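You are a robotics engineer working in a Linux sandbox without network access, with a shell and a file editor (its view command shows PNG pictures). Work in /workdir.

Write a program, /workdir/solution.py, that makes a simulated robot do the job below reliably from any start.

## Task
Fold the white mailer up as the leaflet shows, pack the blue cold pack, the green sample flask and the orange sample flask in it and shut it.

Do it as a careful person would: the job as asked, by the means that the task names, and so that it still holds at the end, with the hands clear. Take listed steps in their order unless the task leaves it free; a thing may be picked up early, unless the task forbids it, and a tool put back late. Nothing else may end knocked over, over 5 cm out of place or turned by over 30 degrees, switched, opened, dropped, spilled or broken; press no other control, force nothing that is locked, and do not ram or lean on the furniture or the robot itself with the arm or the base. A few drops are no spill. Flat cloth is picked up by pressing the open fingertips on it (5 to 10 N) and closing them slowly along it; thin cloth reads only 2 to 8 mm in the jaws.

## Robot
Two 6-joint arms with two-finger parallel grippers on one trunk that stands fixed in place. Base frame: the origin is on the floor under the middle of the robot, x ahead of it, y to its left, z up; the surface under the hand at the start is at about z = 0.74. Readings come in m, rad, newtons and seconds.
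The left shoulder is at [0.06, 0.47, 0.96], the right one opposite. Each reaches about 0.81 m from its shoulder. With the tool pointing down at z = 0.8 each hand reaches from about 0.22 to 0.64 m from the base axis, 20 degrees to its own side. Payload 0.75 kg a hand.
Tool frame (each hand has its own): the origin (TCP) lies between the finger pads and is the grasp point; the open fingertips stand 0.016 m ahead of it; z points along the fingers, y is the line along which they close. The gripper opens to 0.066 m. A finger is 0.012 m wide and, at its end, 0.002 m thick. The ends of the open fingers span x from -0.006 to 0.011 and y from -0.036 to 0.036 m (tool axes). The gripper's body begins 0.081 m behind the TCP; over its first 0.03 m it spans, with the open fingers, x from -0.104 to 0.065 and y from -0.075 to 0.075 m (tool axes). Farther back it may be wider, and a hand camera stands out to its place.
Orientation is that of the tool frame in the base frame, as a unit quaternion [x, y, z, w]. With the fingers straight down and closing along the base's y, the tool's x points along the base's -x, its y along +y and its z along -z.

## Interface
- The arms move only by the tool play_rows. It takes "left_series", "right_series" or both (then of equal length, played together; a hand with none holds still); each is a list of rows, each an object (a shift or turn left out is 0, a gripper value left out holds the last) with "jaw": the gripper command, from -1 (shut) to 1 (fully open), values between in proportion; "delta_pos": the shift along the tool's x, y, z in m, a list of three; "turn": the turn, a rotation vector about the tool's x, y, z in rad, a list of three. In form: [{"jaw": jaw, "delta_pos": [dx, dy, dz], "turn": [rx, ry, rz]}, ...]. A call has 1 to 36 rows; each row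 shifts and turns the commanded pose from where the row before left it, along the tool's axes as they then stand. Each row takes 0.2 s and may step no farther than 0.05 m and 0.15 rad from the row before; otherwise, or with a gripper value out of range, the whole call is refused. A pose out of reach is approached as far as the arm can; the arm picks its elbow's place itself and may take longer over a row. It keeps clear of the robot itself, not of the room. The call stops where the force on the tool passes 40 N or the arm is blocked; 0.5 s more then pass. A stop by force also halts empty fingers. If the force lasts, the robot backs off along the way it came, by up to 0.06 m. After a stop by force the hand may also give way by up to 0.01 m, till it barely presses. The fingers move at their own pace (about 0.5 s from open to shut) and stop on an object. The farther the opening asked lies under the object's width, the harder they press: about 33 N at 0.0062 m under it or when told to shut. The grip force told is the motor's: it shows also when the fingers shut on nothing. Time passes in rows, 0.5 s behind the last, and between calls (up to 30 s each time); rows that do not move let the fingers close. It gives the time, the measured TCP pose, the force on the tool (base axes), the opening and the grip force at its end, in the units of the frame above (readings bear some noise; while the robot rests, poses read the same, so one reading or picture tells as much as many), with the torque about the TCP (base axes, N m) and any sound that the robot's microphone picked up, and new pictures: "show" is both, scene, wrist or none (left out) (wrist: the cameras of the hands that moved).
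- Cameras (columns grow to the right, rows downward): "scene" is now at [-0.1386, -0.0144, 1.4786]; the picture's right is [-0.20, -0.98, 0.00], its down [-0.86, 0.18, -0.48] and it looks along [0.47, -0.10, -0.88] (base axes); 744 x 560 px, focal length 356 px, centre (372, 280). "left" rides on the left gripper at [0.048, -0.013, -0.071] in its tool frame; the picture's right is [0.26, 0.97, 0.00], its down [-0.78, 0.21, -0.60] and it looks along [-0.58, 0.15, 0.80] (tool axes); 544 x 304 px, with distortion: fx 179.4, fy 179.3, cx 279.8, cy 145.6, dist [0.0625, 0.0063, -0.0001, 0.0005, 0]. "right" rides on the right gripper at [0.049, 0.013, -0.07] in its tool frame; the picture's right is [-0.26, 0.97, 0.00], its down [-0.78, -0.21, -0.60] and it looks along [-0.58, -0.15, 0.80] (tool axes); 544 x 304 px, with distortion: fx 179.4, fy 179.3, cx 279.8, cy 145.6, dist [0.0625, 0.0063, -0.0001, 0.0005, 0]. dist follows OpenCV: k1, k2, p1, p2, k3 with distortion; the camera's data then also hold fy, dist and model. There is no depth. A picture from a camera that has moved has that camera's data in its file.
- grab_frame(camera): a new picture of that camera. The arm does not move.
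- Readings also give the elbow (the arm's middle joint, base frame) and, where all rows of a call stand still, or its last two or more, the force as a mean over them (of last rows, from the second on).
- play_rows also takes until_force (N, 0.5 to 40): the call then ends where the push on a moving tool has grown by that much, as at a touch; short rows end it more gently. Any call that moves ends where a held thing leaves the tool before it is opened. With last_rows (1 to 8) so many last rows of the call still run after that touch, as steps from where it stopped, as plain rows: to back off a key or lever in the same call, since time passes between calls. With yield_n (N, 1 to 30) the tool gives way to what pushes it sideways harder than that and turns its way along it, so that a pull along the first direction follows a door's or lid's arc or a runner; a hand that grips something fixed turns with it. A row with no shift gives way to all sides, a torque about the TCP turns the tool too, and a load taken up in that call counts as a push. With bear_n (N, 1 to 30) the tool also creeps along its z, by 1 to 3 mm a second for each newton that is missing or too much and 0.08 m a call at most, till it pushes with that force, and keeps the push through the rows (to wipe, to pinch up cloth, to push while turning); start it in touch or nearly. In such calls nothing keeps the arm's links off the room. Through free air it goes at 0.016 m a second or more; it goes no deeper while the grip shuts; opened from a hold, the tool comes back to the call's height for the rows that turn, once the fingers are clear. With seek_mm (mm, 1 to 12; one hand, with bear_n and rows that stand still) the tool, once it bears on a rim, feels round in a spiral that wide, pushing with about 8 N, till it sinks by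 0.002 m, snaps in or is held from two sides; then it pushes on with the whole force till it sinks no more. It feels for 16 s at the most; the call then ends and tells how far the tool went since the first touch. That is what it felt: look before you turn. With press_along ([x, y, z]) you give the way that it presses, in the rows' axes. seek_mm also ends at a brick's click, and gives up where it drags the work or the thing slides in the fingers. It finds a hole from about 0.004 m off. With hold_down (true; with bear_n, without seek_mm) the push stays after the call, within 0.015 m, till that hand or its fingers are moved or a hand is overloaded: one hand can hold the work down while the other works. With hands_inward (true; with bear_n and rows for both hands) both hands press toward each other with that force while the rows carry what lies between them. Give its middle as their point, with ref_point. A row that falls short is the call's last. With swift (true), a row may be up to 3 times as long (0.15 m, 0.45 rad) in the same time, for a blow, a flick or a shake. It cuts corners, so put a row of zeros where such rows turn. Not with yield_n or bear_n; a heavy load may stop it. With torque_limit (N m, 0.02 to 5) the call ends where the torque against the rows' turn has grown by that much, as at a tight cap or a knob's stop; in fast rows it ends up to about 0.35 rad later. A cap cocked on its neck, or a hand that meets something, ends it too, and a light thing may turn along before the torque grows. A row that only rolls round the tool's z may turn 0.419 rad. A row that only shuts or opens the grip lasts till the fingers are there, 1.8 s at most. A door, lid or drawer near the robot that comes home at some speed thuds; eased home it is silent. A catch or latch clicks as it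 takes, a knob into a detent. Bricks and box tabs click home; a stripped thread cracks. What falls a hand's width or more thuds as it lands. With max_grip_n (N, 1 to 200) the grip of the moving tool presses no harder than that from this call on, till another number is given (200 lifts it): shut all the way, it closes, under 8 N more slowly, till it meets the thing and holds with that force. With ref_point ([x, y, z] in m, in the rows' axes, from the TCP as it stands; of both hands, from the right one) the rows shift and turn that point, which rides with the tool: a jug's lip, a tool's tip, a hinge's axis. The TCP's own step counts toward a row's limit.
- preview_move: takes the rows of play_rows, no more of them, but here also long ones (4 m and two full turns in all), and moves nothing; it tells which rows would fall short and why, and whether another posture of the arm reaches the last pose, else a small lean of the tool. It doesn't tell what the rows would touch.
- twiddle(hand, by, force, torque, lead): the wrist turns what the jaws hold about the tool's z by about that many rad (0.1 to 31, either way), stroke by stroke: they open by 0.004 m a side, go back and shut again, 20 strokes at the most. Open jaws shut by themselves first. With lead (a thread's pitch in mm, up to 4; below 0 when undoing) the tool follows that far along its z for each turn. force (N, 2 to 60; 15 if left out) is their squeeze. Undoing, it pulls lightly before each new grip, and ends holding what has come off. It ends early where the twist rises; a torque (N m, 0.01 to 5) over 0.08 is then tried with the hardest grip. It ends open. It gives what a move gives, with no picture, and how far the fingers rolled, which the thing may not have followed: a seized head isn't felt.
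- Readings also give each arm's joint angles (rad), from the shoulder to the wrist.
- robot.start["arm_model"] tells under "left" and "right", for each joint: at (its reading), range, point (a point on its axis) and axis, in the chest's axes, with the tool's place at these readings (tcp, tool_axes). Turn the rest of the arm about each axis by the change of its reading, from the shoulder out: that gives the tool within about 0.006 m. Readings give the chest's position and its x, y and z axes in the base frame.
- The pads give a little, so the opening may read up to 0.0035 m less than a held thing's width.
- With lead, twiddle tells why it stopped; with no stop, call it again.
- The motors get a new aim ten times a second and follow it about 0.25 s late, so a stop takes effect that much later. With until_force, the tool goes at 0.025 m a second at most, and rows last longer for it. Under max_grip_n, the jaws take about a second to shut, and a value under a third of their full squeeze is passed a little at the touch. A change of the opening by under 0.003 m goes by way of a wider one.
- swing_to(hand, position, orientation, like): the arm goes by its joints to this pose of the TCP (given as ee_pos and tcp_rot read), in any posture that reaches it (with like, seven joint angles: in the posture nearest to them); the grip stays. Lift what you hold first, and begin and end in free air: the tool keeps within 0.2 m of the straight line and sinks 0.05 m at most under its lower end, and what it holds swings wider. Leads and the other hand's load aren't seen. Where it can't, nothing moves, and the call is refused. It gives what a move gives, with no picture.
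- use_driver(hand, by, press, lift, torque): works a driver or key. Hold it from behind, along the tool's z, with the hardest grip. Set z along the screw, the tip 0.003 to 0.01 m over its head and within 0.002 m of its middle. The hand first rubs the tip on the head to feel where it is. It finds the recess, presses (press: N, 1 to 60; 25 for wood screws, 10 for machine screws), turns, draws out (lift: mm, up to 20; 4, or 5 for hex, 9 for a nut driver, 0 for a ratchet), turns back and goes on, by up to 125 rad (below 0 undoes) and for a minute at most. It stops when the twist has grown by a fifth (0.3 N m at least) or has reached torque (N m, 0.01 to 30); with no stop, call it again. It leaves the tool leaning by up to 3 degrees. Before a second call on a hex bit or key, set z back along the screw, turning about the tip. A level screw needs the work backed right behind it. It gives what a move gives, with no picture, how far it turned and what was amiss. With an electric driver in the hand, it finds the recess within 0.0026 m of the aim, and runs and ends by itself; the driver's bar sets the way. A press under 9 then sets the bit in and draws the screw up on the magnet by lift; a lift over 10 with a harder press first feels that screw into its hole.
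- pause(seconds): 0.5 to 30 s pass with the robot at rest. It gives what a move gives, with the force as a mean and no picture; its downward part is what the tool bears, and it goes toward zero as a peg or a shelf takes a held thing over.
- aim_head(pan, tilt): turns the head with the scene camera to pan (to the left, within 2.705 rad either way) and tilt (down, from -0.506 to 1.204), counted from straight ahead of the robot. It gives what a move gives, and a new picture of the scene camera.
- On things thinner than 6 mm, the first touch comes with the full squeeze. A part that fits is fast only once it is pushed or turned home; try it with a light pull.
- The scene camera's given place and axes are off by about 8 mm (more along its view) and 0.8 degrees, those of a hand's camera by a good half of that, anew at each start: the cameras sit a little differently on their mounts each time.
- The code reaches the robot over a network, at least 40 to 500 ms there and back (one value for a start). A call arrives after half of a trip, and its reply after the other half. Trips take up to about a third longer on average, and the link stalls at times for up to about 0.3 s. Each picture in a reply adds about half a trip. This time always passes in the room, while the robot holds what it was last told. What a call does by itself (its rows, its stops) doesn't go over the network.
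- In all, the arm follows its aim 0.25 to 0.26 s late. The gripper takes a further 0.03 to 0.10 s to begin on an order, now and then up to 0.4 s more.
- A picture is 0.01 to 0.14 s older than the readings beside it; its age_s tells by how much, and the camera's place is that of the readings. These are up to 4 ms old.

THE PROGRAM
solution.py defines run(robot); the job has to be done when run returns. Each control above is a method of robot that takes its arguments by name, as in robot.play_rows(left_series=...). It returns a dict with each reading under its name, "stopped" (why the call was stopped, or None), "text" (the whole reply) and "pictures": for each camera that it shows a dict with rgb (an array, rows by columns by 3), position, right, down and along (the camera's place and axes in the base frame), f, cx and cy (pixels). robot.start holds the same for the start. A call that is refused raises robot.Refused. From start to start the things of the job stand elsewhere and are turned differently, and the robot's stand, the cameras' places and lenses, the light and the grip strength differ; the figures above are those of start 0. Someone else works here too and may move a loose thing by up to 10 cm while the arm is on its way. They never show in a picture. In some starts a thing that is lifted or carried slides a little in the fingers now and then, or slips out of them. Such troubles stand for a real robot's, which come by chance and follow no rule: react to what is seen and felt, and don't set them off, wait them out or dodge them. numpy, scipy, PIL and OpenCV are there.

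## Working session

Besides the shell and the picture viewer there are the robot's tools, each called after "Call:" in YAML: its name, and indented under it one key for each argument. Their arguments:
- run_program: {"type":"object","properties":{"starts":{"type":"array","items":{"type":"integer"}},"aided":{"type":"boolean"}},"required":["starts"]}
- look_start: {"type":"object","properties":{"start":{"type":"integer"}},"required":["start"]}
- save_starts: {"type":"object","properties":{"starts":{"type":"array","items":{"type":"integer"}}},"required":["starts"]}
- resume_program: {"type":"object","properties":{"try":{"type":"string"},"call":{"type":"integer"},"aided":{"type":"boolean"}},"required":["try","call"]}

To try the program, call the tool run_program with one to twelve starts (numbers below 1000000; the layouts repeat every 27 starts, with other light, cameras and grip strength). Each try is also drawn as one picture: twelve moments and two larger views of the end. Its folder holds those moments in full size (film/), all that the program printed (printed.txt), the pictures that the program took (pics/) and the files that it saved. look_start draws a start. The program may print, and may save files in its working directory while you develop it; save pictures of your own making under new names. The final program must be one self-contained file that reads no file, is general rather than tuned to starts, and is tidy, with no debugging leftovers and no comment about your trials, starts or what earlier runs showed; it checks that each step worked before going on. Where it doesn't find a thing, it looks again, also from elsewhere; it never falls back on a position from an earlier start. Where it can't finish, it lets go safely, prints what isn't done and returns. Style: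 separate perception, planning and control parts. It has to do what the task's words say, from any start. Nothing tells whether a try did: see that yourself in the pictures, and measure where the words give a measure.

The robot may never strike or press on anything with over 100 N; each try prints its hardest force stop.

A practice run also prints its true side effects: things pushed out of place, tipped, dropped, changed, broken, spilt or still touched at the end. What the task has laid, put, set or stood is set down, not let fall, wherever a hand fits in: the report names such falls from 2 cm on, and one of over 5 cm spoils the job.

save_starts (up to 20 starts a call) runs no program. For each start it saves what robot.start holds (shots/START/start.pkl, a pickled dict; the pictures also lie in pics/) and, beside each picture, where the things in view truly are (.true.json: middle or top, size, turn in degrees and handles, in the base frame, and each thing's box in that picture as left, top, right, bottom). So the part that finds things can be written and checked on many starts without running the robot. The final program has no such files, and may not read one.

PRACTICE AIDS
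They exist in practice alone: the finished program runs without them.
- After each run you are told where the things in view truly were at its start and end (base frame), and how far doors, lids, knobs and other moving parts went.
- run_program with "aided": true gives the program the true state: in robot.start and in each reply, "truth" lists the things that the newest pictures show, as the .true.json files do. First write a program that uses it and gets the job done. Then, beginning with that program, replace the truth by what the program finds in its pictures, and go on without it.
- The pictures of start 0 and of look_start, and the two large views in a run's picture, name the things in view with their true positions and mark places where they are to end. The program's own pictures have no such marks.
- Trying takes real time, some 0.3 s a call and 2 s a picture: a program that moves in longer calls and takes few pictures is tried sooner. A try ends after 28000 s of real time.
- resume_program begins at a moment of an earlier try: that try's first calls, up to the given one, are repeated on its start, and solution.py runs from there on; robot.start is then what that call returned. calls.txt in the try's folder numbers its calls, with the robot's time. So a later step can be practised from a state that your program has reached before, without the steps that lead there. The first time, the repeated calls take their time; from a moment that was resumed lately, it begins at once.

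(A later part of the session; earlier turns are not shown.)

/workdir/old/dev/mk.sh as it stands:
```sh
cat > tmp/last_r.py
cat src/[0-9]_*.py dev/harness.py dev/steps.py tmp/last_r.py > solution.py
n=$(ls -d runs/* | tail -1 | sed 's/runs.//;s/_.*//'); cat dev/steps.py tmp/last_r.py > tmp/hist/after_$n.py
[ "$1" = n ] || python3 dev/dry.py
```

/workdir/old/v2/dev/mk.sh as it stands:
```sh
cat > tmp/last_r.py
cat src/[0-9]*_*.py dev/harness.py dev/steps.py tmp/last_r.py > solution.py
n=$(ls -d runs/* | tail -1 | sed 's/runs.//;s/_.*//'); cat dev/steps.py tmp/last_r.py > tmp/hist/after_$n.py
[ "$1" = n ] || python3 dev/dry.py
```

```bash
cd /workdir; ls; wc -l src/*.py; cat dev/mk.sh; tail -30 solution.py
```

```text
__pycache__
dev
old
pics
runs
shots
solution.py
src
start0
tmp
   118 src/0_head.py
   171 src/1_model.py
   205 src/2a_percept.py
   228 src/2b_track.py
    99 src/3_kin.py
   268 src/4_ctrl.py
   428 src/5_plan.py
   856 src/6_job.py
  2373 total
# usage: sh dev/mk.sh "args of dev()"   |  sh dev/mk.sh final
cd /workdir
if [ "$1" = final ]; then cat src/[0-9]*_*.py > solution.py; else
cat src/[0-9]*_*.py dev/h2.py > solution.py; printf "def run(robot): dev(robot,$1)\n" >> solution.py; fi
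n=$(ls -d runs/* | tail -1 | sed 's/runs.//;s/_.*//'); cp solution.py tmp/hist/sol_after_$n.py; python3 -m py_compile solution.py
    if s['time_s']>5:
        key=np.r_[s['left_ee_pos'],s['right_ee_pos'],s['time_s']*1e-4]
        d,f=min((np.linalg.norm(pickle.load(open(f,'rb'))-key),f) for f in glob.glob('/workdir/runs/*/key*.pkl'))
        ck=Up(open(f.replace('key','ck'),'rb')).load(); job,first,H.n,H.gauge=ck['job'],ck['index'],ck['n'],ck['gauge']; log('S resumed',f,round(d,4)); job.__dict__.setdefault('last_seen',job.mailer)
        for a in job.arms.values(): a.take(s)
    else: job=Job(H.px)
    H.inject=[list(i) for i in inject.get(layout(s) if s['time_s']<5 else None,inject.get('all',()))]
    H.job=job; steps=job.steps(); stop=first+n if n else stop
    for i,(name,step) in list(enumerate(steps))[first:stop]:
        if i>first: checkpoint(job,i)
        log(f'S ck#{H.n} t{H.t:.0f} real {time.time()-H.t0:.0f} step {i}: {name}')
        count=[0]
        def once():
            count[0]+=1
            if count[0]>tries: raise StopIteration
            try: return step()
            except (ArithmeticError,ValueError,cv2.error): log('T NUMERIC',traceback.format_exc()); raise
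        try: c=job.attempt(once)
        except StopIteration: c='gave up'
        except Exception: log('T CRASH',traceback.format_exc()); return
        if i==0 and not c and tplace(H.last) is not None: H.gauge=on_table(job.place)@inverse(on_table(tplace(H.last))); log('S blank',pl(job.place),'true',pl(tplace(H.last)))
        if c: log('T FAILED',name,c); print('FAILED',name,c); return
    if stop: checkpoint(job,stop)
    job.rig.view('scene'); log(f'S END ck#{H.n-1} t{H.t:.0f} real {time.time()-H.t0:.0f}',tstr(H.last))
def run(robot): dev(robot,tries=1)
def _steps(j):
    def go(item,to): return (f'drag {item} {to}',lambda: j.drag(item,to,lambda p: np.linalg.norm(p[:2]-to)<0.025))
    return [('survey',j.survey),go(COLD_PACK,(.44,.14)),go(COLD_PACK,(.36,.10)),go(GREEN_FLASK,(.50,.105)),go(GREEN_FLASK,(.57,.03)),go(GREEN_FLASK,(.48,.02)),
        go(ORANGE_FLASK,(.55,-.49)),go(ORANGE_FLASK,(.58,-.42)),go(ORANGE_FLASK,(.45,-.49)),go(ORANGE_FLASK,(.5,-.43))]
Job.steps=_steps
```

```bash
cd /workdir; cat src/6_job.py | head -520
```

```text
# ----------------------------------------------------------------------------------------
# The job
# ----------------------------------------------------------------------------------------

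FRONT_WALL = "the upright front wall"
FINISHED_WALL = {"outer": 90, "top": 89, "inner": 90, "front ear": 90, "back ear": 90}


def of_side(side, values):
    return {f"{side} {crease}": value for crease, value in values.items()}


class Bench:
    """What is known of the table, and the skills that all steps of the job share."""

    def __init__(self, robot):
        self.rig = Rig(robot)
        self.arms = self.rig.arms
        self.left, self.right = self.arms["left"], self.arms["right"]
        self.mailer = self.last_seen = self.tracker = self.clutter = None
        self.palettes = {}

    @property
    def place(self):
        return self.mailer.place

    def bodies(self):
        return self.left.parts() + self.right.parts()

    def expect(self, folds=(), place=None):
        self.mailer = self.mailer.with_folds(dict(folds)).at(self.place if place is None else place)

    def look(self, doubts=(), slack=6):
        """Find the mailer's place and the folds in doubt. It may also be as it was last seen, or lie farther off."""
        doubts, view, bodies = dict(doubts), self.rig.view("scene"), self.bodies()

        def fit(guess, slack, widening=1):
            spreads = {"place": slack, **{crease: widening * doubt for crease, doubt in doubts.items()}}
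            seen, misfit = self.tracker.locate(view, bodies, guess, spreads)
            return misfit, guess.with_folds({crease: seen.folds[crease] for crease in doubts}).at(seen.place)

        first, others = fit(self.mailer, slack), []
        if first[0] > 0.006:
            others.append(fit(self.last_seen.at(self.place), slack))
        if min(misfit for misfit, _ in (first, *others)) > 0.03:
            rough = fit(fit(self.mailer, 45, 1.5)[1], 15, 1.5)[1]
            others.append(fit(rough, 6))
        if min(misfit for misfit, _ in (first, *others)) > 0.045:
            sprung = self.mailer.with_folds({crease: self.mailer.folds[crease] / 2 for crease in doubts})
            roughs = self.tracker.search(view, bodies, (self.mailer, sprung))
            others += [fit(fit(rough, 15, 1.5)[1], 6) for rough in roughs]
        misfit, seen = min([first, *(other for other in others if other[0] < first[0] / 2)], key=lambda fit: fit[0])
        require(misfit < 0.2, "the mailer does not look as it should")
        self.mailer = self.last_seen = seen

    def space(self, arm, jaw):
        return Space(arm, self.right if arm is self.left else self.left, self.mailer, jaw)

    def travel(self, arm, pose, jaw=None, within=None):
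        """Bring a hand to a pose through free air."""
        for q in self.space(arm, max(arm.width, jaw or 0)).route(pose):
            arm.swing(q, jaw)
        arm.wait()
        self.rig.move(within)

    def rest(self, *arms):
        for arm in arms:
            if np.linalg.norm(gap(arm.goal, REST[arm.hand])) > 0.02:
                self.travel(arm, REST[arm.hand], OPEN)

    def views(self, arms):
        """Views of the table by camera: from the head, and then from elsewhere with the given free hands."""
        yield "scene", self.rig.view("scene")
        self.rest(*arms)
        yield "scene", self.rig.view("scene")
        for arm in arms:
            for pose in LOOKOUTS[arm.hand]:
                if self.space(arm, OPEN).room(pose) > Space.WANTED:
                    self.travel(arm, pose, OPEN)
                    yield arm.hand, self.rig.view(arm.hand)
            self.rest(arm)

    def find(self, item):
        """Where an item lies on the table."""
        for camera, view in self.views([arm for arm in self.arms.values() if not arm.holds]):
            place = spot_item(view, self.palettes[camera], item)
            if place is not None:
                return place
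        raise Trouble(f"{item.name} is not to be seen")

    def confirm(self, arm, item, place, pose, tries):
        """Look at an item from a pose close to it. Gives its place or None, and whether it is as expected.

        If this camera has not found it in the tries before either, the other cameras' word is taken.
        """
        self.travel(arm, pose, OPEN)
        near = spot_item(self.rig.view(arm.hand), self.palettes[arm.hand], item)
        near = place if near is None and tries > 1 else near
        return near, near is not None and np.linalg.norm((near - place)[:2]) < 0.02

    def pinch(self, arm, what, thinnest=1.0, thickest=5.0, force=FULL_GRIP):
        arm.wait(2, SHUT)
        self.rig.act(max_grip_n=force)
        arm.holds = what
        self.check_grip(arm, thinnest, thickest)

    def check_grip(self, arm, thinnest=1.0, thickest=5.0):
        require(thinnest < arm.width < thickest, f"the {arm.hand} hand has no proper hold of {arm.holds}")

    def let_go(self, arm, back=0.06):
        """Ease off, open the jaws a little and draw the fingers back."""
        arm.bear(NONE).wait(1, min(arm.width + 25, OPEN)).withdraw(back)
        arm.holds, arm.pushing_point = None, TIP
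        self.rig.act(max_grip_n=FULL_GRIP)

    def stand_clear(self, *arms):
        """Have some hands let go, whatever state they are in, and bring them to rest; those with a hold go last."""
        for arm in self.arms.values():
            arm.drop_rows()
        groups = [arm for arm in arms if not arm.holds], [arm for arm in arms if arm.holds]
        for step, arm in [job for group in groups for job in itertools.product((self.let_go, self.rest), group)]:
            for _ in range(2):
                try:
                    step(arm)
                    break
                except Trouble:
                    arm.drop_rows()


class Job(Bench):
    """The steps of the job. Each takes the holds that it needs, so that it can be begun afresh."""

    def __init__(self, robot):
        super().__init__(robot)
        self.loose, self.handled = [], []

    def steps(self):
        return [("find the flat mailer", self.survey),
                ("make room for the folding", self.make_room),
                ("take hold of the blank", self.take_handle),
                ("fold up the back wall", self.fold_back),
                ("fold up the front wall", self.fold_front),
                ("fold the left wall over its ears", self.fold_left_wall),
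                ("fold the right wall over its ears", self.fold_right_wall),
                *((f"pack {item.name}", lambda item=item: self.pack(item)) for item in ITEMS),
                ("fold the lid's wings", self.fold_wings),
                ("tuck the flap in and shut the lid", self.shut)]

    def attempt(self, step):
        """Do a step, beginning afresh after trouble. Returns the last trouble if it never worked."""
        for tries in range(5):
            try:
                if tries and self.tracker:
                    self.look({crease: 20 for crease in self.loose}, slack=15)
                return step()
            except (Trouble, ArithmeticError, ValueError, cv2.error) as trouble:
                complaint = trouble
                propping = tries < 3 and self.right.holds == FRONT_WALL and 1 < self.right.width < 5
                self.stand_clear(*([self.left] if propping else self.arms.values()))
        return complaint

    def run(self):
        steps = self.steps()
        for index, (_, step) in enumerate(steps):
            complaint = self.attempt(step)
            if complaint:
                print(f"Stopped, since {complaint}. Not done:", "; ".join(name for name, _ in steps[index:]))
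                return
        print("The mailer is folded, packed and shut.")

    def survey(self):
        """Find the flat blank, and true up the arms and the scene camera against it."""
        rig, self.mailer, self.tracker = self.rig, None, None
        self.rest(self.left, self.right)
        sightings = (spot_blank(view) for _, view in self.views([self.right]))
        place = next((place for place, match in sightings if match > 0.45), None)
        require(place is not None, "the flat mailer is not to be seen")
        self.rest(self.right)
        view = rig.view("scene")
        survey = Survey({hand: arm.chain for hand, arm in self.arms.items()}, rig.mounts, view.pose, place)
        survey.add("scene", None, *sight_on_blank(view, place, (6, 4, 3, 2, 2))[:2])
        for arm in self.arms.values():
            sights = []
            for pose in SURVEY_POSES[arm.hand]:
                self.travel(arm, pose)
                view = rig.view(arm.hand)
                view.pose, knowledge, count = sight_on_blank(view, survey.place, (25, 25, 16, 16, 10, 6, 4, 3, 3))
                if count > 70:
                    sights.append((count, Palette(view, Mailer(survey.place))))
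                    survey.add(arm.hand, arm.q, view.pose, knowledge)
            require(len(sights) > 2, f"the {arm.hand} hand's camera does not find the flat mailer")
            self.palettes[arm.hand] = max(sights, key=lambda sight: sight[0])[1]
            self.rest(arm)
        rig.scene_pose, self.mailer = survey.scene_pose, Mailer(survey.place)
        view = rig.view("scene")
        self.palettes["scene"] = Palette(view, self.mailer)
        tracker = Tracker(view, self.bodies(), self.palettes["scene"], self.mailer)
        seen, misfit = tracker.locate(view, self.bodies(), self.mailer, {})
        require(misfit < 0.05 and close_to(seen.place, self.place, 5, 2), "the flat mailer has been moved")
        self.tracker, self.last_seen = tracker, self.mailer
        self.clutter = Clutter(view, self.palettes["scene"], self.mailer)

    def drag(self, item, to, enough, place=None):
        """Draw an item along the table under two fingertips till enough(place) holds. Returns its place."""
        for tries in range(6):
            place = self.find(item) if place is None else place
            if enough(place):
                return place
            for arm in sorted(self.arms.values(), key=lambda arm: np.linalg.norm(place[:2] - arm.chain.shoulder[:2])):
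                poses = self.space(arm, DRAG_JAW).drag(place[:2], np.array(to), self.clutter)
                if poses:
                    break
            require(poses, f"{item.name} lies out of reach")
            self.rest(self.right if arm is self.left else self.left)
            near, as_expected = self.confirm(arm, item, place, spying(poses[0], DRAG_SPYING), tries)
            if as_expected:
                self.draw_item(arm, shifted(poses[0], (near - place) * [1, 1, 0]), poses[1])
            place = None if as_expected else near
            self.rest(arm)
        raise Trouble(f"{item.name} would not be drawn aside")

    def draw_item(self, arm, first, last):
        """Set the fingertips down on an item and draw it along, unless they sink past where its top should be."""
        arm.wait(1, DRAG_JAW).line(shifted(first, 8 * MM * Z))
        self.rig.move(within=4)
        self.rig.press(arm.line(first, 0.04).bear(-4 * Z), 8)
        if arm.pose[2, 3] > first[2, 3] - 10 * MM:
            arm.line(last, 0.08)
        arm.bear(NONE).withdraw(0.07)
        self.rig.act()

    def make_room(self):
        for item in ITEMS:
            self.drag(item, PARKING[item], lambda place: np.linalg.norm(place[:2] - PARKING[item]) < 0.015
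                      or not in_the_way(item, place, self.mailer))

    def press_on(self, arm, press, force):
        touch = pressing(arm.chain.shoulder, self.place, 3, *press)
        arm.line(shifted(touch, 12 * MM * Z)).line(touch, 0.05)
        self.rig.press(arm.bear(-8 * Z, rows=2), force)

    def draw_along(self, to, presses):
        """Draw the mailer along the table under fingertips that press on it, and stay on it."""
        presses = {self.arms[hand]: press for hand, press in presses.items()}
        self.look()
        above = 60 + self.mailer.folds["floor"]
        for arm, press in presses.items():
            self.travel(arm, pressing(arm.chain.shoulder, self.place, above, *press), press[2])
        self.look()
        for arm, press in presses.items():
            self.press_on(arm, press, 10)
        self.expect({"floor": 0})
        aim = self.place
        for _ in range(4):
            if close_to(self.place, to, 13, 3.5):
                return
            aim = aim + to - self.place
            for arm, press in presses.items():
                arm.line(pressing(arm.chain.shoulder, aim, 3, *press), rows=8)
            self.rig.act()
            self.expect(place=(self.place + 3 * np.array(to)) / 4)
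            self.look(slack=15)
        require(close_to(self.place, to, 30, 8), "the mailer does not follow the fingers")

    def bring_blank(self):
        """Both hands draw the flat blank into place, and the right one holds it down there."""
        self.draw_along(BACK_PLACE, ON_FLAT_BLANK)
        self.press_on(self.right.bear(NONE).shift(12 * MM * Z), ON_FLAT_BLANK["right"], 17)
        self.right.holds = "the blank's floor"
        self.left.bear(NONE).shift(0.04 * Z)
        self.rig.act()
        self.look()

    def feel_table(self, pose, force):
        """Set the left hand's outer fingertip down on the table. Returns the height that it reads there."""
        left = self.left
        left.line(shifted(pose, 6 * MM * Z))
        self.rig.move(within=3)
        left.pushing_point = fingertip(1)
        self.rig.press(left.line(pose, 0.04).bear(-4 * Z), force, 2.5)
        return (carry(left.pose, fingertip(1))[2] - TABLE) / MM

    def bend_left_end(self):
        """Bend the blank's left end up by friction on its edge, while the right hand pushes the other way."""
        left, right, place = self.left, self.right, self.place
        inward, hold, beyond = axis(place, -Y), right.push, 0
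        self.travel(left, at_left_end(place, 0, 6.5, 40), OPEN)
        floor = self.feel_table(at_left_end(place, 0, 6.5, 0), 9)
        left.line(at_left_end(place, 0, 0, floor), 0.015, push=left.push + 6 * inward)
        right.bear(hold - 5.5 * inward, rows=3)
        self.rig.act()
        for start, end, force, lift in ((0, 12, 6.5, 1.5), (12, 32, 5.5, 3), (32, 48, 3, 3), (48, 58, 1, 2)):
            along = bent_end(place, start).pose("left inner")[:3, 1]
            beyond += np.clip(carry(left.pose - left.goal, fingertip(1)) @ along / MM, -6, 4)
            for fold in between(start, end, 3):
                push = bent_end(place, fold).pose("left inner")[:3, :3] @ [0, -force, lift]
                left.line(at_left_end(place, fold, beyond, floor), push=push)
            self.rig.act()
            if left.tip[2] > TABLE + 55 * MM:
                break
        left.line(at_left_end(place, fold, beyond + 15, floor), push=NONE, rows=2)
        right.bear(hold)
        self.rig.act()
        self.expect({"left inner": 12})
        self.look({"left inner": 10}, slack=10)
        require(self.end_rise() > 7, "the blank's end has slipped off the finger")

    def end_rise(self):
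        return sum(self.mailer.folds[crease] for crease in HANDLE_FOLDS)

    def take_handle(self):
        """Get a finger under the blank's left end and pinch it."""
        left = self.left
        if left.holds == "the blank's end":
            return
        self.loose += HANDLE_FOLDS
        if self.end_rise() > 7:
            if self.place[2] > 9:
                self.draw_along(BACK_PLACE, ON_BOTH_ENDS)
                self.stand_clear(left, self.right)
                self.look()
            self.travel(left, under_left_end(self.place, 265, 50, 28), OPEN)
        else:
            self.expect(dict.fromkeys(HANDLE_FOLDS, 0))
            self.bring_blank()
            self.bend_left_end()
        place, inward = self.place, axis(self.place, -Y)
        floor = self.feel_table(under_left_end(place, 257, 0, 28), 8)
        for pose, push in ((under_left_end(place, 246, floor, 28), left.push + 3 * inward),
                           (under_left_end(place, 243, 12, 36), 2 * inward), (handle_grip(place, 42), inward)):
            left.line(pose, 0.04, push=push)
            self.rig.act()
        left.pushing_point = TIP
        require(left.miss() < 10 * MM, "the finger did not get under the blank's end")
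        self.pinch(left.wait(1, 33).bear(NONE), "the blank's end")
        self.expect({**HANDLE_FOLDS, "floor": 0})
        if self.right.holds:
            self.let_go(self.right, 0.08)
        left.line(handle_grip(place))

    def slide_by_handle(self, to):
        self.left.line(shifted(handle_grip(to), 4 * MM * Z), 0.08, push=NONE).line(handle_grip(to))
        self.rig.act()
        self.check_grip(self.left)
        self.expect(place=to)
        self.look(dict.fromkeys(HANDLE_FOLDS, 10), slack=10)
        require(close_to(self.place, to, 25, 9), "the blank has slipped in the fingers")

    def get_under_flat_lid(self):
        """Tip the flat blank by its handle, to get the right hand's fingers under the lid."""
        left, right = self.left, self.right
        self.take_handle()
        self.slide_by_handle(BACK_PLACE)
        self.travel(right, shifted(under_lid(self.place, 15, 110), 0.04 * Z), SHUT)
        left.line(tipped(BACK_PLACE, -134, -16) @ handle_grip(BACK_PLACE), 0.08)
        self.rig.act()
        self.check_grip(left, 1, 9)
        right.line(under_lid(self.place, 15, 60)).line(under_lid(self.place, 15))
        self.rig.move()
        left.line(tipped(BACK_PLACE, -134, -5) @ handle_grip(BACK_PLACE), 0.06)
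        self.rig.act()
        self.let_go(left, 0.045)
        self.expect({"left outer": 0, "left top": 3, "left inner": 22, "back": 12})

    def get_under_raised_lid(self):
        """Bring the right hand's fingers under the lid from the side. Returns the fold at which they meet it."""
        fold = np.clip(self.mailer.folds["back"] - 9, 15, 85)
        self.travel(self.right, under_lid(self.place, fold, 110), SHUT)
        self.right.line(under_lid(self.place, fold))
        self.rig.move()
        return fold

    def crease_back(self):
        """Bend the back crease with the floor pressed down. The fingers stay under the lid, lest the blank tip back."""
        left, right, flat = self.left, self.right, self.mailer.folds["back"] < 18
        if flat:
            self.get_under_flat_lid()
        else:
            self.draw_along(BACK_PLACE, ON_BOTH_ENDS)
            self.let_go(left)
        self.loose = [*HANDLE_FOLDS, "floor", "back", "lid"]
        self.travel(left, on_floor(self.place, 55), OPEN)
        self.rig.press(left.line(on_floor(self.place, 3), 0.05).bear(-8 * Z, rows=2), 17)
        left.holds = "the blank's floor"
        if not flat:
            self.let_go(right)
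        self.look({"back": 6, "left inner": 12}, slack=10)
        fold = 15 if flat else self.get_under_raised_lid()
        self.expect({"back": 40})
        self.rig.follow(right, lid_sweep(self.place, fold, 94) + lid_sweep(self.place, 94, 34, 1), 0.15)
        left.bear(NONE).shift(0.05 * Z + 0.03 * Y)
        left.holds = None
        self.rig.act()
        self.look({"back": 10, "lid": 4}, slack=10)
        require(self.mailer.folds["back"] > 28, "the back crease has not been bent")

    def fold_back(self):
        left, right = self.left, self.right
        unsteady = self.mailer.folds["back"] < 55 or self.mailer.folds["floor"] > 8
        if unsteady:
            self.crease_back()
        self.take_handle()
        if unsteady:
            right.line(under_lid(BACK_PLACE, 30), rows=3)
        self.slide_by_handle(BACK_PLACE)
        fold = 30 if unsteady else self.get_under_raised_lid()
        left.line(handle_grip(BACK_PLACE), 0.08, push=-5 * Z)
        self.rig.act()
        self.rig.follow(right, lid_sweep(self.place, fold, 100), 0.15)
        self.expect({"back": 93, "lid": 7})
        held = self.mailer
        self.look({"back": 12, "lid": 8}, slack=10)
        if not close_to(self.place, held.place, 30, 3):
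            # The blank's right end hangs on the finger, and only seems to be turned.
            self.mailer = held
        self.overbend_back()
        self.expect({"back": 90, "lid": -5, "left back ear": -30, "right back ear": -30})
        self.look({"back": 10, "lid": 4, "left back ear": 8, "right back ear": 8}, slack=12)
        require(self.mailer.folds["back"] > 84.5, "the back wall does not stay up")

    def overbend_back(self):
        """Press the back wall far down over the floor, since its crease springs back by a third."""
        right, place = self.right, self.place
        self.rig.follow(right, [[(on_back_wall(place, fold), SHUT) for fold in (115, 128, 142)]], 0.15)
        for _ in range(10):
            more = np.clip(0.85 * (25 - right.force[2]), -12, 16) * right.goal[:3, 2]
            right.bear(right.push + more, rows=2).wait(2)
            self.rig.act()
            if right.tip[2] < TABLE + 25 * MM:
                break
        right.bear(NONE, rows=2)
        self.rig.follow(right, [[(on_back_wall(place, fold), SHUT) for fold in (128, 110, 90, 75)]], 0.15)

    def fold_front(self):
        left, right = self.left, self.right
        if self.mailer.folds["front"] > 25:
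            return self.take_front()
        self.take_handle()
        self.travel(right, over(self.place, 40, -240, 190, 60), OPEN)
        self.slide_by_handle(FRONT_PLACE)
        place = self.place
        above, *way_in = way_to_front(place)
        self.travel(right, over(place, -80, -170, 200, 90, 20), OPEN)
        left.line(tipped(FRONT_PLACE, 59, 25) @ handle_grip(FRONT_PLACE), 0.08)
        self.rig.follow(right, [[(above, OPEN)]], 0.15)
        self.check_grip(left)
        self.rig.follow(right, [[(pose, OPEN) for pose in way_in]], 0.15)
        self.loose = [*HANDLE_FOLDS, "back", "front"]
        self.pinch(right.wait(1, 33), "the front panel")
        for start, end in itertools.pairwise([(30, 25), (45, 18), (65, 10), (92, 0)]):
            for fold, tip in between(start, end, 4):
                right.line(front_grip(place, fold, tip))
                left.line(tipped(FRONT_PLACE, 59, tip) @ handle_grip(FRONT_PLACE))
                keep_in_step(left, right)
            self.rig.act()
        self.expect({"front": 90})
        left.bear(-4 * Z)
        self.rig.act()
        right.wait(1, SHUT).line(front_grip(place, 92, lean=20), rows=6)
        self.rig.act(max_grip_n=4)
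        self.pinch(right, "the front panel")
        self.let_go(left, 0.045)
        self.settle_front()

    def settle_front(self, slack=10):
        self.right.bear(-8 * Z, rows=2)
        self.rig.act()
        self.expect({"front": 90})
        self.look({"front": 5, "back": 6, "left inner": 15}, slack)
        self.check_grip(self.right)
        require(self.mailer.folds["front"] > 78, "the front wall does not stand")
        self.right.holds = FRONT_WALL

    def take_front(self):
        """Pinch the front wall, which has sprung back, and hold it upright again."""
        right = self.right
        if right.holds == FRONT_WALL:
            return
        if self.place[0] < FRONT_PLACE[0] - 0.025:
            self.draw_along((FRONT_PLACE[0], *self.place[1:]), ON_RIGHT_END)
            self.let_go(right)
        self.look({"front": 20})
        grip = sprung_front_grip(self.place, self.mailer.folds["front"])
        self.travel(right, shifted(grip, -0.06 * grip[:3, 2]), OPEN)
        self.rig.follow(right, [[(grip, OPEN)], [(grip, 24)]], 0.08, rows=2)
        right.line(shifted(grip, (front_grip(self.place, 92, lean=20) - grip)[2, 3] * Z), jaw=SHUT, rows=4)
        self.pinch(right, "the front panel")
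        self.settle_front(slack=20)

    def fold_ears(self, side):
        arm = self.arms[side]
        for stroke in EAR_STROKES[side]:
            start, strokes = ear_stroke(self.place, SIDES[side], *stroke)
            self.travel(arm, start, SHUT)
            self.rig.follow(arm, strokes)
            self.expect({f"{side} {'back' if stroke[0] > 0 else 'front'} ear": 75})

    def check_ears(self, side):
        ears = of_side(side, {"front ear": 25, "back ear": 25})
        self.look({**ears, "back": 6, f"{side} inner": 12})
        require(min(self.mailer.folds[ear] for ear in ears) > 40, f"a {side} ear is not folded in")

    def is_rolled(self, side):
        return self.mailer.folds[f"{side} top"] + self.mailer.folds[f"{side} inner"] > 75

    def roll_wall(self, side):
        """Roll a raised side wall over its ears and down. A finger that catches on its crease is lifted."""
        arm, sign = self.arms[side], SIDES[side]
        if self.is_rolled(side) and self.mailer.folds[f"{side} outer"] > 75:
            return self.travel(arm, *wall_strokes(self.place, sign, WALL_STRADDLING)[0][0])
        self.rig.clicks = 0
        if self.is_rolled(side):
            rolling = wall_strokes(self.place, sign, WALL_ROLLING_AGAIN)
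            self.travel(arm, *rolling[0][0])
        else:
            rolling = wall_strokes(self.place, sign, WALL_TIPPING[side] + WALL_ROLLING)
        for stroke in rolling + wall_strokes(self.place, sign, WALL_LOWERING):
            self.rig.follow(arm, [stroke], 0.06)
```

```bash
cd /workdir; sed -n 520,860p src/6_job.py
```

```text
            self.rig.follow(arm, [stroke], 0.06)
            for _ in range(4):
                if arm.goal[2, 3] > TABLE + 0.085 and arm.miss() > 10 * MM:
                    arm.shift(5 * MM * Z)
                    self.rig.act()
            require(arm.miss() < 18 * MM, f"the {side} wall does not roll over")
        self.expect(of_side(side, {"outer": 90, "top": 75, "inner": 85, "front ear": 90, "back ear": 90}))
        self.look({"back": 4})

    def lock_wall(self, side):
        """Squeeze a rolled wall shut and draw its inner panel down till the tabs click into the floor."""
        arm, sign, rig = self.arms[side], SIDES[side], self.rig
        rig.follow(arm, wall_strokes(self.place, sign, WALL_SEATING), 0.05)
        stroke, squeezes = 22 * MM * Z, [13, 17, 21, 25]
        arm.wait(4, SHUT)
        rig.act(max_grip_n=5)
        for ease in (4, 4, 4, 6, 3, 4):
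            if rig.clicks > 1:
                break
            if arm.width > 10.5 and squeezes:
                # The tabs have stuck on the floor short of their slots: lift them a little.
                arm.wait(1, SHUT).shift(stroke, speed=0.02)
                rig.act(max_grip_n=squeezes.pop(0))
                arm.wait(1, SHUT)
            else:
                arm.wait(2, 18).shift(stroke, speed=0.04)
                rig.act()
                arm.wait(4, SHUT)
            arm.shift(-stroke, speed=0.015)
            rig.act(max_grip_n=ease)
        arm.wait(2, 45).shift(0.09 * Z)
        rig.act(max_grip_n=FULL_GRIP)
        self.expect(of_side(side, FINISHED_WALL))
        self.check_wall(side)
        for v in (88.5, 86, 83.5):
            ridge = over(self.place, -5, sign * v, 77, 180)
            arm.line(shifted(ridge, 23 * MM * Z), jaw=SHUT).line(shifted(ridge, 9 * MM * Z), 0.05)
            rig.move(within=2)
            rig.press(arm.line(ridge, 0.03), 24)
            arm.bear(NONE).shift(0.03 * Z)
        rig.act()
        self.check_wall(side)
        require(rig.clicks, f"the {side} wall's tabs have not clicked home")

    def check_wall(self, side):
        self.look(of_side(side, {"outer": 12, "top": 12, "inner": 12}))
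        require(self.mailer.folds[f"{side} outer"] > 78, f"the {side} wall has sprung back")
        self.expect(of_side(side, FINISHED_WALL))

    def fold_left_wall(self):
        self.take_front()
        self.loose = ["front", "back", *of_side("left", FINISHED_WALL)]
        self.lean_front(0)
        self.rig.act()
        if self.is_rolled("left"):
            self.slide_by_front(LEFT_WALL_PLACE)
        else:
            self.raise_left_wall()
        self.lean_front(4)
        self.rig.act()
        self.roll_wall("left")
        self.lock_wall("left")

    def lean_front(self, degrees):
        """Queue the right hand's move to hold the front wall leaning out by so much, and the mailer down."""
        right, crease = self.right, axis(self.place, Y)
        lean = -np.degrees(gap(front_grip(self.place, 92, lean=20), right.goal)[3:] @ crease)
        right.line(about(spot(self.place, -59, 0, 1.5), crease, lean - degrees) @ right.goal, push=-8 * Z, rows=3)

    def raise_left_wall(self):
        """Fold the ears in and raise the wall; the front wall leans out meanwhile to lift its ear clear."""
        left = self.left
        if self.mailer.folds["left outer"] < 30:
            self.slide_by_front(FRONT_PLACE)
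            self.fold_ears("left")
            self.travel(left, *wall_strokes(self.place, 1, WALL_APPROACH)[0][0])
            self.check_ears("left")
            raising = wall_strokes(self.place, 1, WALL_APPROACH[1:] + WALL_RAISING + WALL_RAISED["left"])
        else:
            raising = wall_strokes(self.place, 1, WALL_RAISING[1:] + WALL_RAISED["left"])
            self.travel(left, *raising[0][0])
        self.lean_front(11)
        self.rig.follow(left, raising)
        self.lean_front(0)
        self.rig.act()
        self.expect(of_side("left", {"outer": 68, "top": 4, "inner": 22}))
        self.look(of_side("left", {"outer": 12, "top": 6, "inner": 15}))
        require(self.mailer.folds["left outer"] > 50, "the left wall did not rise")
        self.slide_by_front(LEFT_WALL_PLACE, left)
        self.rig.follow(left, back_righting(self.place))
        self.expect({"back": 88})
        self.look({"back": 5, "left outer": 12})

    def slide_by_front(self, to, *along):
        """Slide the mailer by its front wall, while the other hand may go along with it."""
        right, push = self.right, self.right.push
        for _ in range(2):
            if close_to(self.place, to, 20, 6):
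                return
            motion = moved(self.place, to)
            right.bear(0.4 * push)
            for arm in (right, *along):
                arm.wait(1 - len(arm.rows)).line(motion @ arm.goal, 0.06)
            right.bear(push)
            self.rig.act()
            self.check_grip(right)
            self.expect(place=to)
            self.look(slack=12)

    def take_wall(self, side):
        """Grip a finished side wall from above."""
        arm = self.arms[side]
        if arm.holds != f"the {side} wall":
            self.travel(arm, wall_grip(self.place, SIDES[side], 105), 40)
            self.look()
            arm.line(wall_grip(self.place, SIDES[side], 95)).line(wall_grip(self.place, SIDES[side]), 0.08)
            self.rig.move(within=3)
            self.pinch(arm, f"the {side} wall", 5, 14, force=20)

    def slide_by_wall(self, side, to, push=NONE):
        arm, grip = self.arms[side], wall_grip(to, SIDES[side])
        arm.shift(3 * MM * Z, push=NONE).line(shifted(grip, 3 * MM * Z), 0.09).line(grip, push=push)
        self.rig.act()
        self.check_grip(arm, 5, 14)
        self.expect(place=to)
        self.look(slack=10)
        require(close_to(self.place, to, 20, 8), "the box has slipped in the fingers")

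    def fold_right_wall(self):
        left, right = self.left, self.right
        self.take_wall("left")
        self.loose = list(of_side("right", FINISHED_WALL))
        if right.holds:
            self.let_go(right)
            self.travel(right, shifted(right.goal, 0.03 * Z - 0.1 * Y))
        if self.is_rolled("right"):
            self.slide_by_wall("left", RIGHT_WALL_PLACE, -5 * Z)
        else:
            self.raise_right_wall()
        self.roll_wall("right")
        self.lock_wall("right")
        self.expect({"front": 84, "back": 86.5})
        self.let_go(left, 0.07)
        self.rest(left)

    def raise_right_wall(self):
        """Fold the ears in and raise the wall; the left hand tips the box to let the fingers under it."""
        left, right = self.left, self.right
        if self.mailer.folds["right outer"] < 30:
            self.slide_by_wall("left", RIGHT_EARS_PLACE, -5 * Z)
            self.fold_ears("right")
            self.travel(right, *wall_strokes(RIGHT_WALL_PLACE, -1, WALL_APPROACH)[0][0])
            self.slide_by_wall("left", RIGHT_WALL_PLACE)
            self.check_ears("right")
            level = left.goal
            left.line(about(spot(RIGHT_WALL_PLACE, 0, 95, 0), axis(RIGHT_WALL_PLACE, X), -8) @ level, rows=3)
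            self.rig.act()
            self.rig.follow(right, wall_strokes(self.place, -1, WALL_APPROACH[1:]), 0.1)
            left.line(level, push=-5 * Z, rows=4)
            raising = wall_strokes(self.place, -1, WALL_RAISING + WALL_RAISED["right"])
        else:
            self.slide_by_wall("left", RIGHT_WALL_PLACE, -5 * Z)
            raising = wall_strokes(self.place, -1, WALL_RAISING[1:] + WALL_RAISED["right"])
            self.travel(right, *raising[0][0])
        self.rig.follow(right, raising)
        self.expect(of_side("right", {"outer": 82, "top": 3, "inner": 3}))
        self.look(of_side("right", {"outer": 12, "top": 12, "inner": 12}))
        require(self.mailer.folds["right outer"] > 60, "the right wall did not rise")

    def bring_box(self, to):
        self.look()
        if not close_to(self.place, to, 20, 8):
            self.take_wall("right")
            self.slide_by_wall("right", to)
            self.let_go(self.right, 0.08)

    def pack(self, item):
        box_place, v, base = BERTHS[item]
        self.loose = ["lid"]
        self.bring_box(box_place)
        if item in self.handled and self.is_packed(item):
            return
        self.pick_up(item)
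        try:
            self.set_in(item, v, base)
        except Trouble:
            self.put_down(item)
            raise
        require(self.is_packed(item), f"{item.name} is not in the box")

    def pick_up(self, item):
        right, near = self.right, None
        for tries in range(4):
            place = self.drag(item, PICKING[item], lambda place: self.space(right, OPEN).grasp(place) is not None, near)
            heading = self.space(right, OPEN).grasp(place)
            above = spying(hand_pose([*place[:2], TABLE + item.height], heading), GRASP_SPYING)
            near, as_expected = self.confirm(right, item, place, above, tries)
            if as_expected:
                break
        require(as_expected, f"{item.name} is not where it seemed to be")
        grip = hand_pose([*near[:2], TABLE + 5 * MM], heading + wrap(near[2] - heading, 180))
        right.line(shifted(grip, 23 * MM * Z))
        self.rig.move(within=2)
        right.line(grip, 0.06)
        self.rig.act()
        self.handled.append(item)
        self.pinch(right, item, item.width / MM - 6, item.width / MM + 4, force=15)

    def set_in(self, item, v, base):
        """Carry the held item low to the box, lift it over the wall and lower it till it lies."""
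        right, width = self.right, item.width / MM
        self.look()
        beside = np.copysign(165, carry(inverse(self.mailer.pose()), right.tip)[1])
        right.shift(0.036 * Z, speed=0.05)
        self.travel(right, over(self.place, -12, beside, 42, 180))
        self.check_grip(right, width - 6, width + 4)
        self.look()
        right.line(over(self.place, -12, beside, 104, 180), 0.1).line(over(self.place, -2, v, 104, 180), 0.1)
        self.rig.move(within=2)
        self.check_grip(right, width - 6, width + 4)
        self.rig.lower(right, over(self.place, 1, v, base + 3, 180))
        self.check_grip(right, width - 6, width + 4)
        require(right.tip[2] < TABLE + 50 * MM, f"{item.name} does not go into the box")
        right.wait(2, width + 6).line(over(self.place, 1, v, 110, 180), 0.1)
        right.holds = None
        self.rig.act(max_grip_n=FULL_GRIP)

    def put_down(self, item):
        """Lay an item that is still in the fingers back on the table."""
        right = self.right
        right.drop_rows()
        if right.width > item.width / MM / 2:
            down = hand_pose([*PICKING[item], TABLE + 4 * MM], 130)
            self.travel(right, shifted(down, 0.06 * Z))
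            self.rig.lower(right, down)

    def is_packed(self, item):
        self.travel(self.right, over(self.place, -5, 20, 125, 180), OPEN)
        return shows_in_box(self.rig.view("right"), self.palettes["right"], item, self.mailer)

    def fold_wings(self):
        """Each wing is creased while the other hand holds the lid."""
        self.loose = ["lid", "left wing", "right wing"]
        self.bring_box(LID_PLACE)
        for arm, other in itertools.permutations(self.arms.values()):
            if self.mailer.folds[f"{arm.hand} wing"] < 80:
                self.take_lid(other)
                if arm.holds:
                    self.let_go(arm, 0.09)
                self.crease_wing(arm)
        for arm in self.arms.values():
            if arm.holds:
                self.let_go(arm, 0.09)

    def take_lid(self, arm):
        grip = lid_grip(self.mailer, arm.hand)
        self.travel(arm, shifted(grip, -0.085 * grip[:3, 2]), 50)
        self.look({"lid": 4})
        self.rig.follow(arm, [[(lid_grip(self.mailer, arm.hand), 50)]], 0.1)
        self.pinch(arm, "the lid", 1, 10)

    def crease_wing(self, arm):
        """Sweep a wing round and pinch it flat against the lid, from where it springs back to a right angle."""
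        sign, wing = SIDES[arm.hand], f"{arm.hand} wing"
        self.travel(arm, shifted(beside_lid(self.mailer, sign, *WING_SWEEP[0][0]), 0.02 * Z), SHUT)
        self.look({"lid": 3})
        self.rig.follow(arm, wing_strokes(self.mailer, sign, WING_SWEEP))
        self.rig.follow(arm, wing_strokes(self.mailer, sign, WING_CREASE), 0.04)
        require(4.5 < arm.width < 12, f"the {wing} has slipped off the finger")
        self.rig.follow(arm, wing_strokes(self.mailer, sign, WING_RELEASE), 0.06)
        self.expect({wing: 94})
        arm.shift(0.04 * sign * Y)
        self.rig.move()
        self.look({"lid": 3, wing: 12})
        require(self.mailer.folds[wing] > 80, f"the {wing} has sprung back")

    def shut(self):
        left, right = self.left, self.right
        self.loose = ["lid", "flap"]
        if self.mailer.folds["lid"] < 62:
            self.tuck_flap()
        else:
            self.travel(right, shifted(tucking(self.mailer)[1][0][0][0], 0.04 * Z), OPEN)
        self.expect({"lid": 91, "flap": 88, "left wing": 92, "right wing": 92})
        self.rig.follow(right, tucking(self.mailer)[1], 0.06, rows=2)
        for force in (12, 19, 26):
            self.rig.press(right, force)
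            home = right.tip[2] < TABLE + 85 * MM
            if home:
                break
        right.bear(NONE).shift(0.06 * Z, speed=0.03)
        self.rig.act()
        self.rest(left, right)
        self.look({"lid": 15, "flap": 15})
        require(home and self.mailer.folds["lid"] > 84, "the lid does not go home")

    def tuck_flap(self):
        """Swing the lid down with its flap inside the front wall, while the left hand holds the box."""
        left, right = self.left, self.right
        self.travel(left, on_left_wall(self.place, 110), OPEN)
        self.look({"lid": 4, "flap": 6})
        left.line(on_left_wall(self.place, 86), 0.05)
        self.rig.move(within=2)
        self.rig.press(left.line(on_left_wall(self.place, 77), 0.03).bear(-8 * Z), 18)
        if self.mailer.folds["flap"] < 45:
            self.crease_flap()
        strokes = tucking(self.mailer)[0]
        self.travel(right, shifted(strokes[0][0][0], 0.03 * Z), OPEN)
        for stroke in strokes:
            self.rig.follow(right, [stroke], 0.06, rows=2)
            require(right.miss() < 20 * MM, "the lid catches on the box")
        left.bear(NONE).shift(0.05 * Z + 0.04 * Y)

    def crease_flap(self):
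        right, mailer = self.right, self.mailer
        first = mailer.folds["flap"]
        self.travel(right, shifted(flap_grip(mailer, first), axis(self.place, -0.13 * Y)), 50)
        self.rig.follow(right, [[(flap_grip(mailer, first), 50)]], 0.15)
        self.pinch(right, "the flap")
        for start, end in itertools.pairwise(np.linspace(first, 112, 4)):
            for fold in between(start, end, 4):
                force = np.interp(fold, (0, 20, 110), (0, 1.2, 3))
                right.line(flap_grip(mailer, fold), push=force * axis(self.place, X))
            self.rig.act()
        for fold in between(112, 58, 4):
            right.line(flap_grip(mailer, fold), push=NONE)
        self.rig.act()
        self.check_grip(right)
        right.wait(1, 30).line(flap_grip(mailer, 58, 85))
        right.holds = None
        self.rig.act()
        self.expect({"flap": 58})
        self.look({"lid": 3, "flap": 5})


def run(robot):
    Job(robot).run()
```

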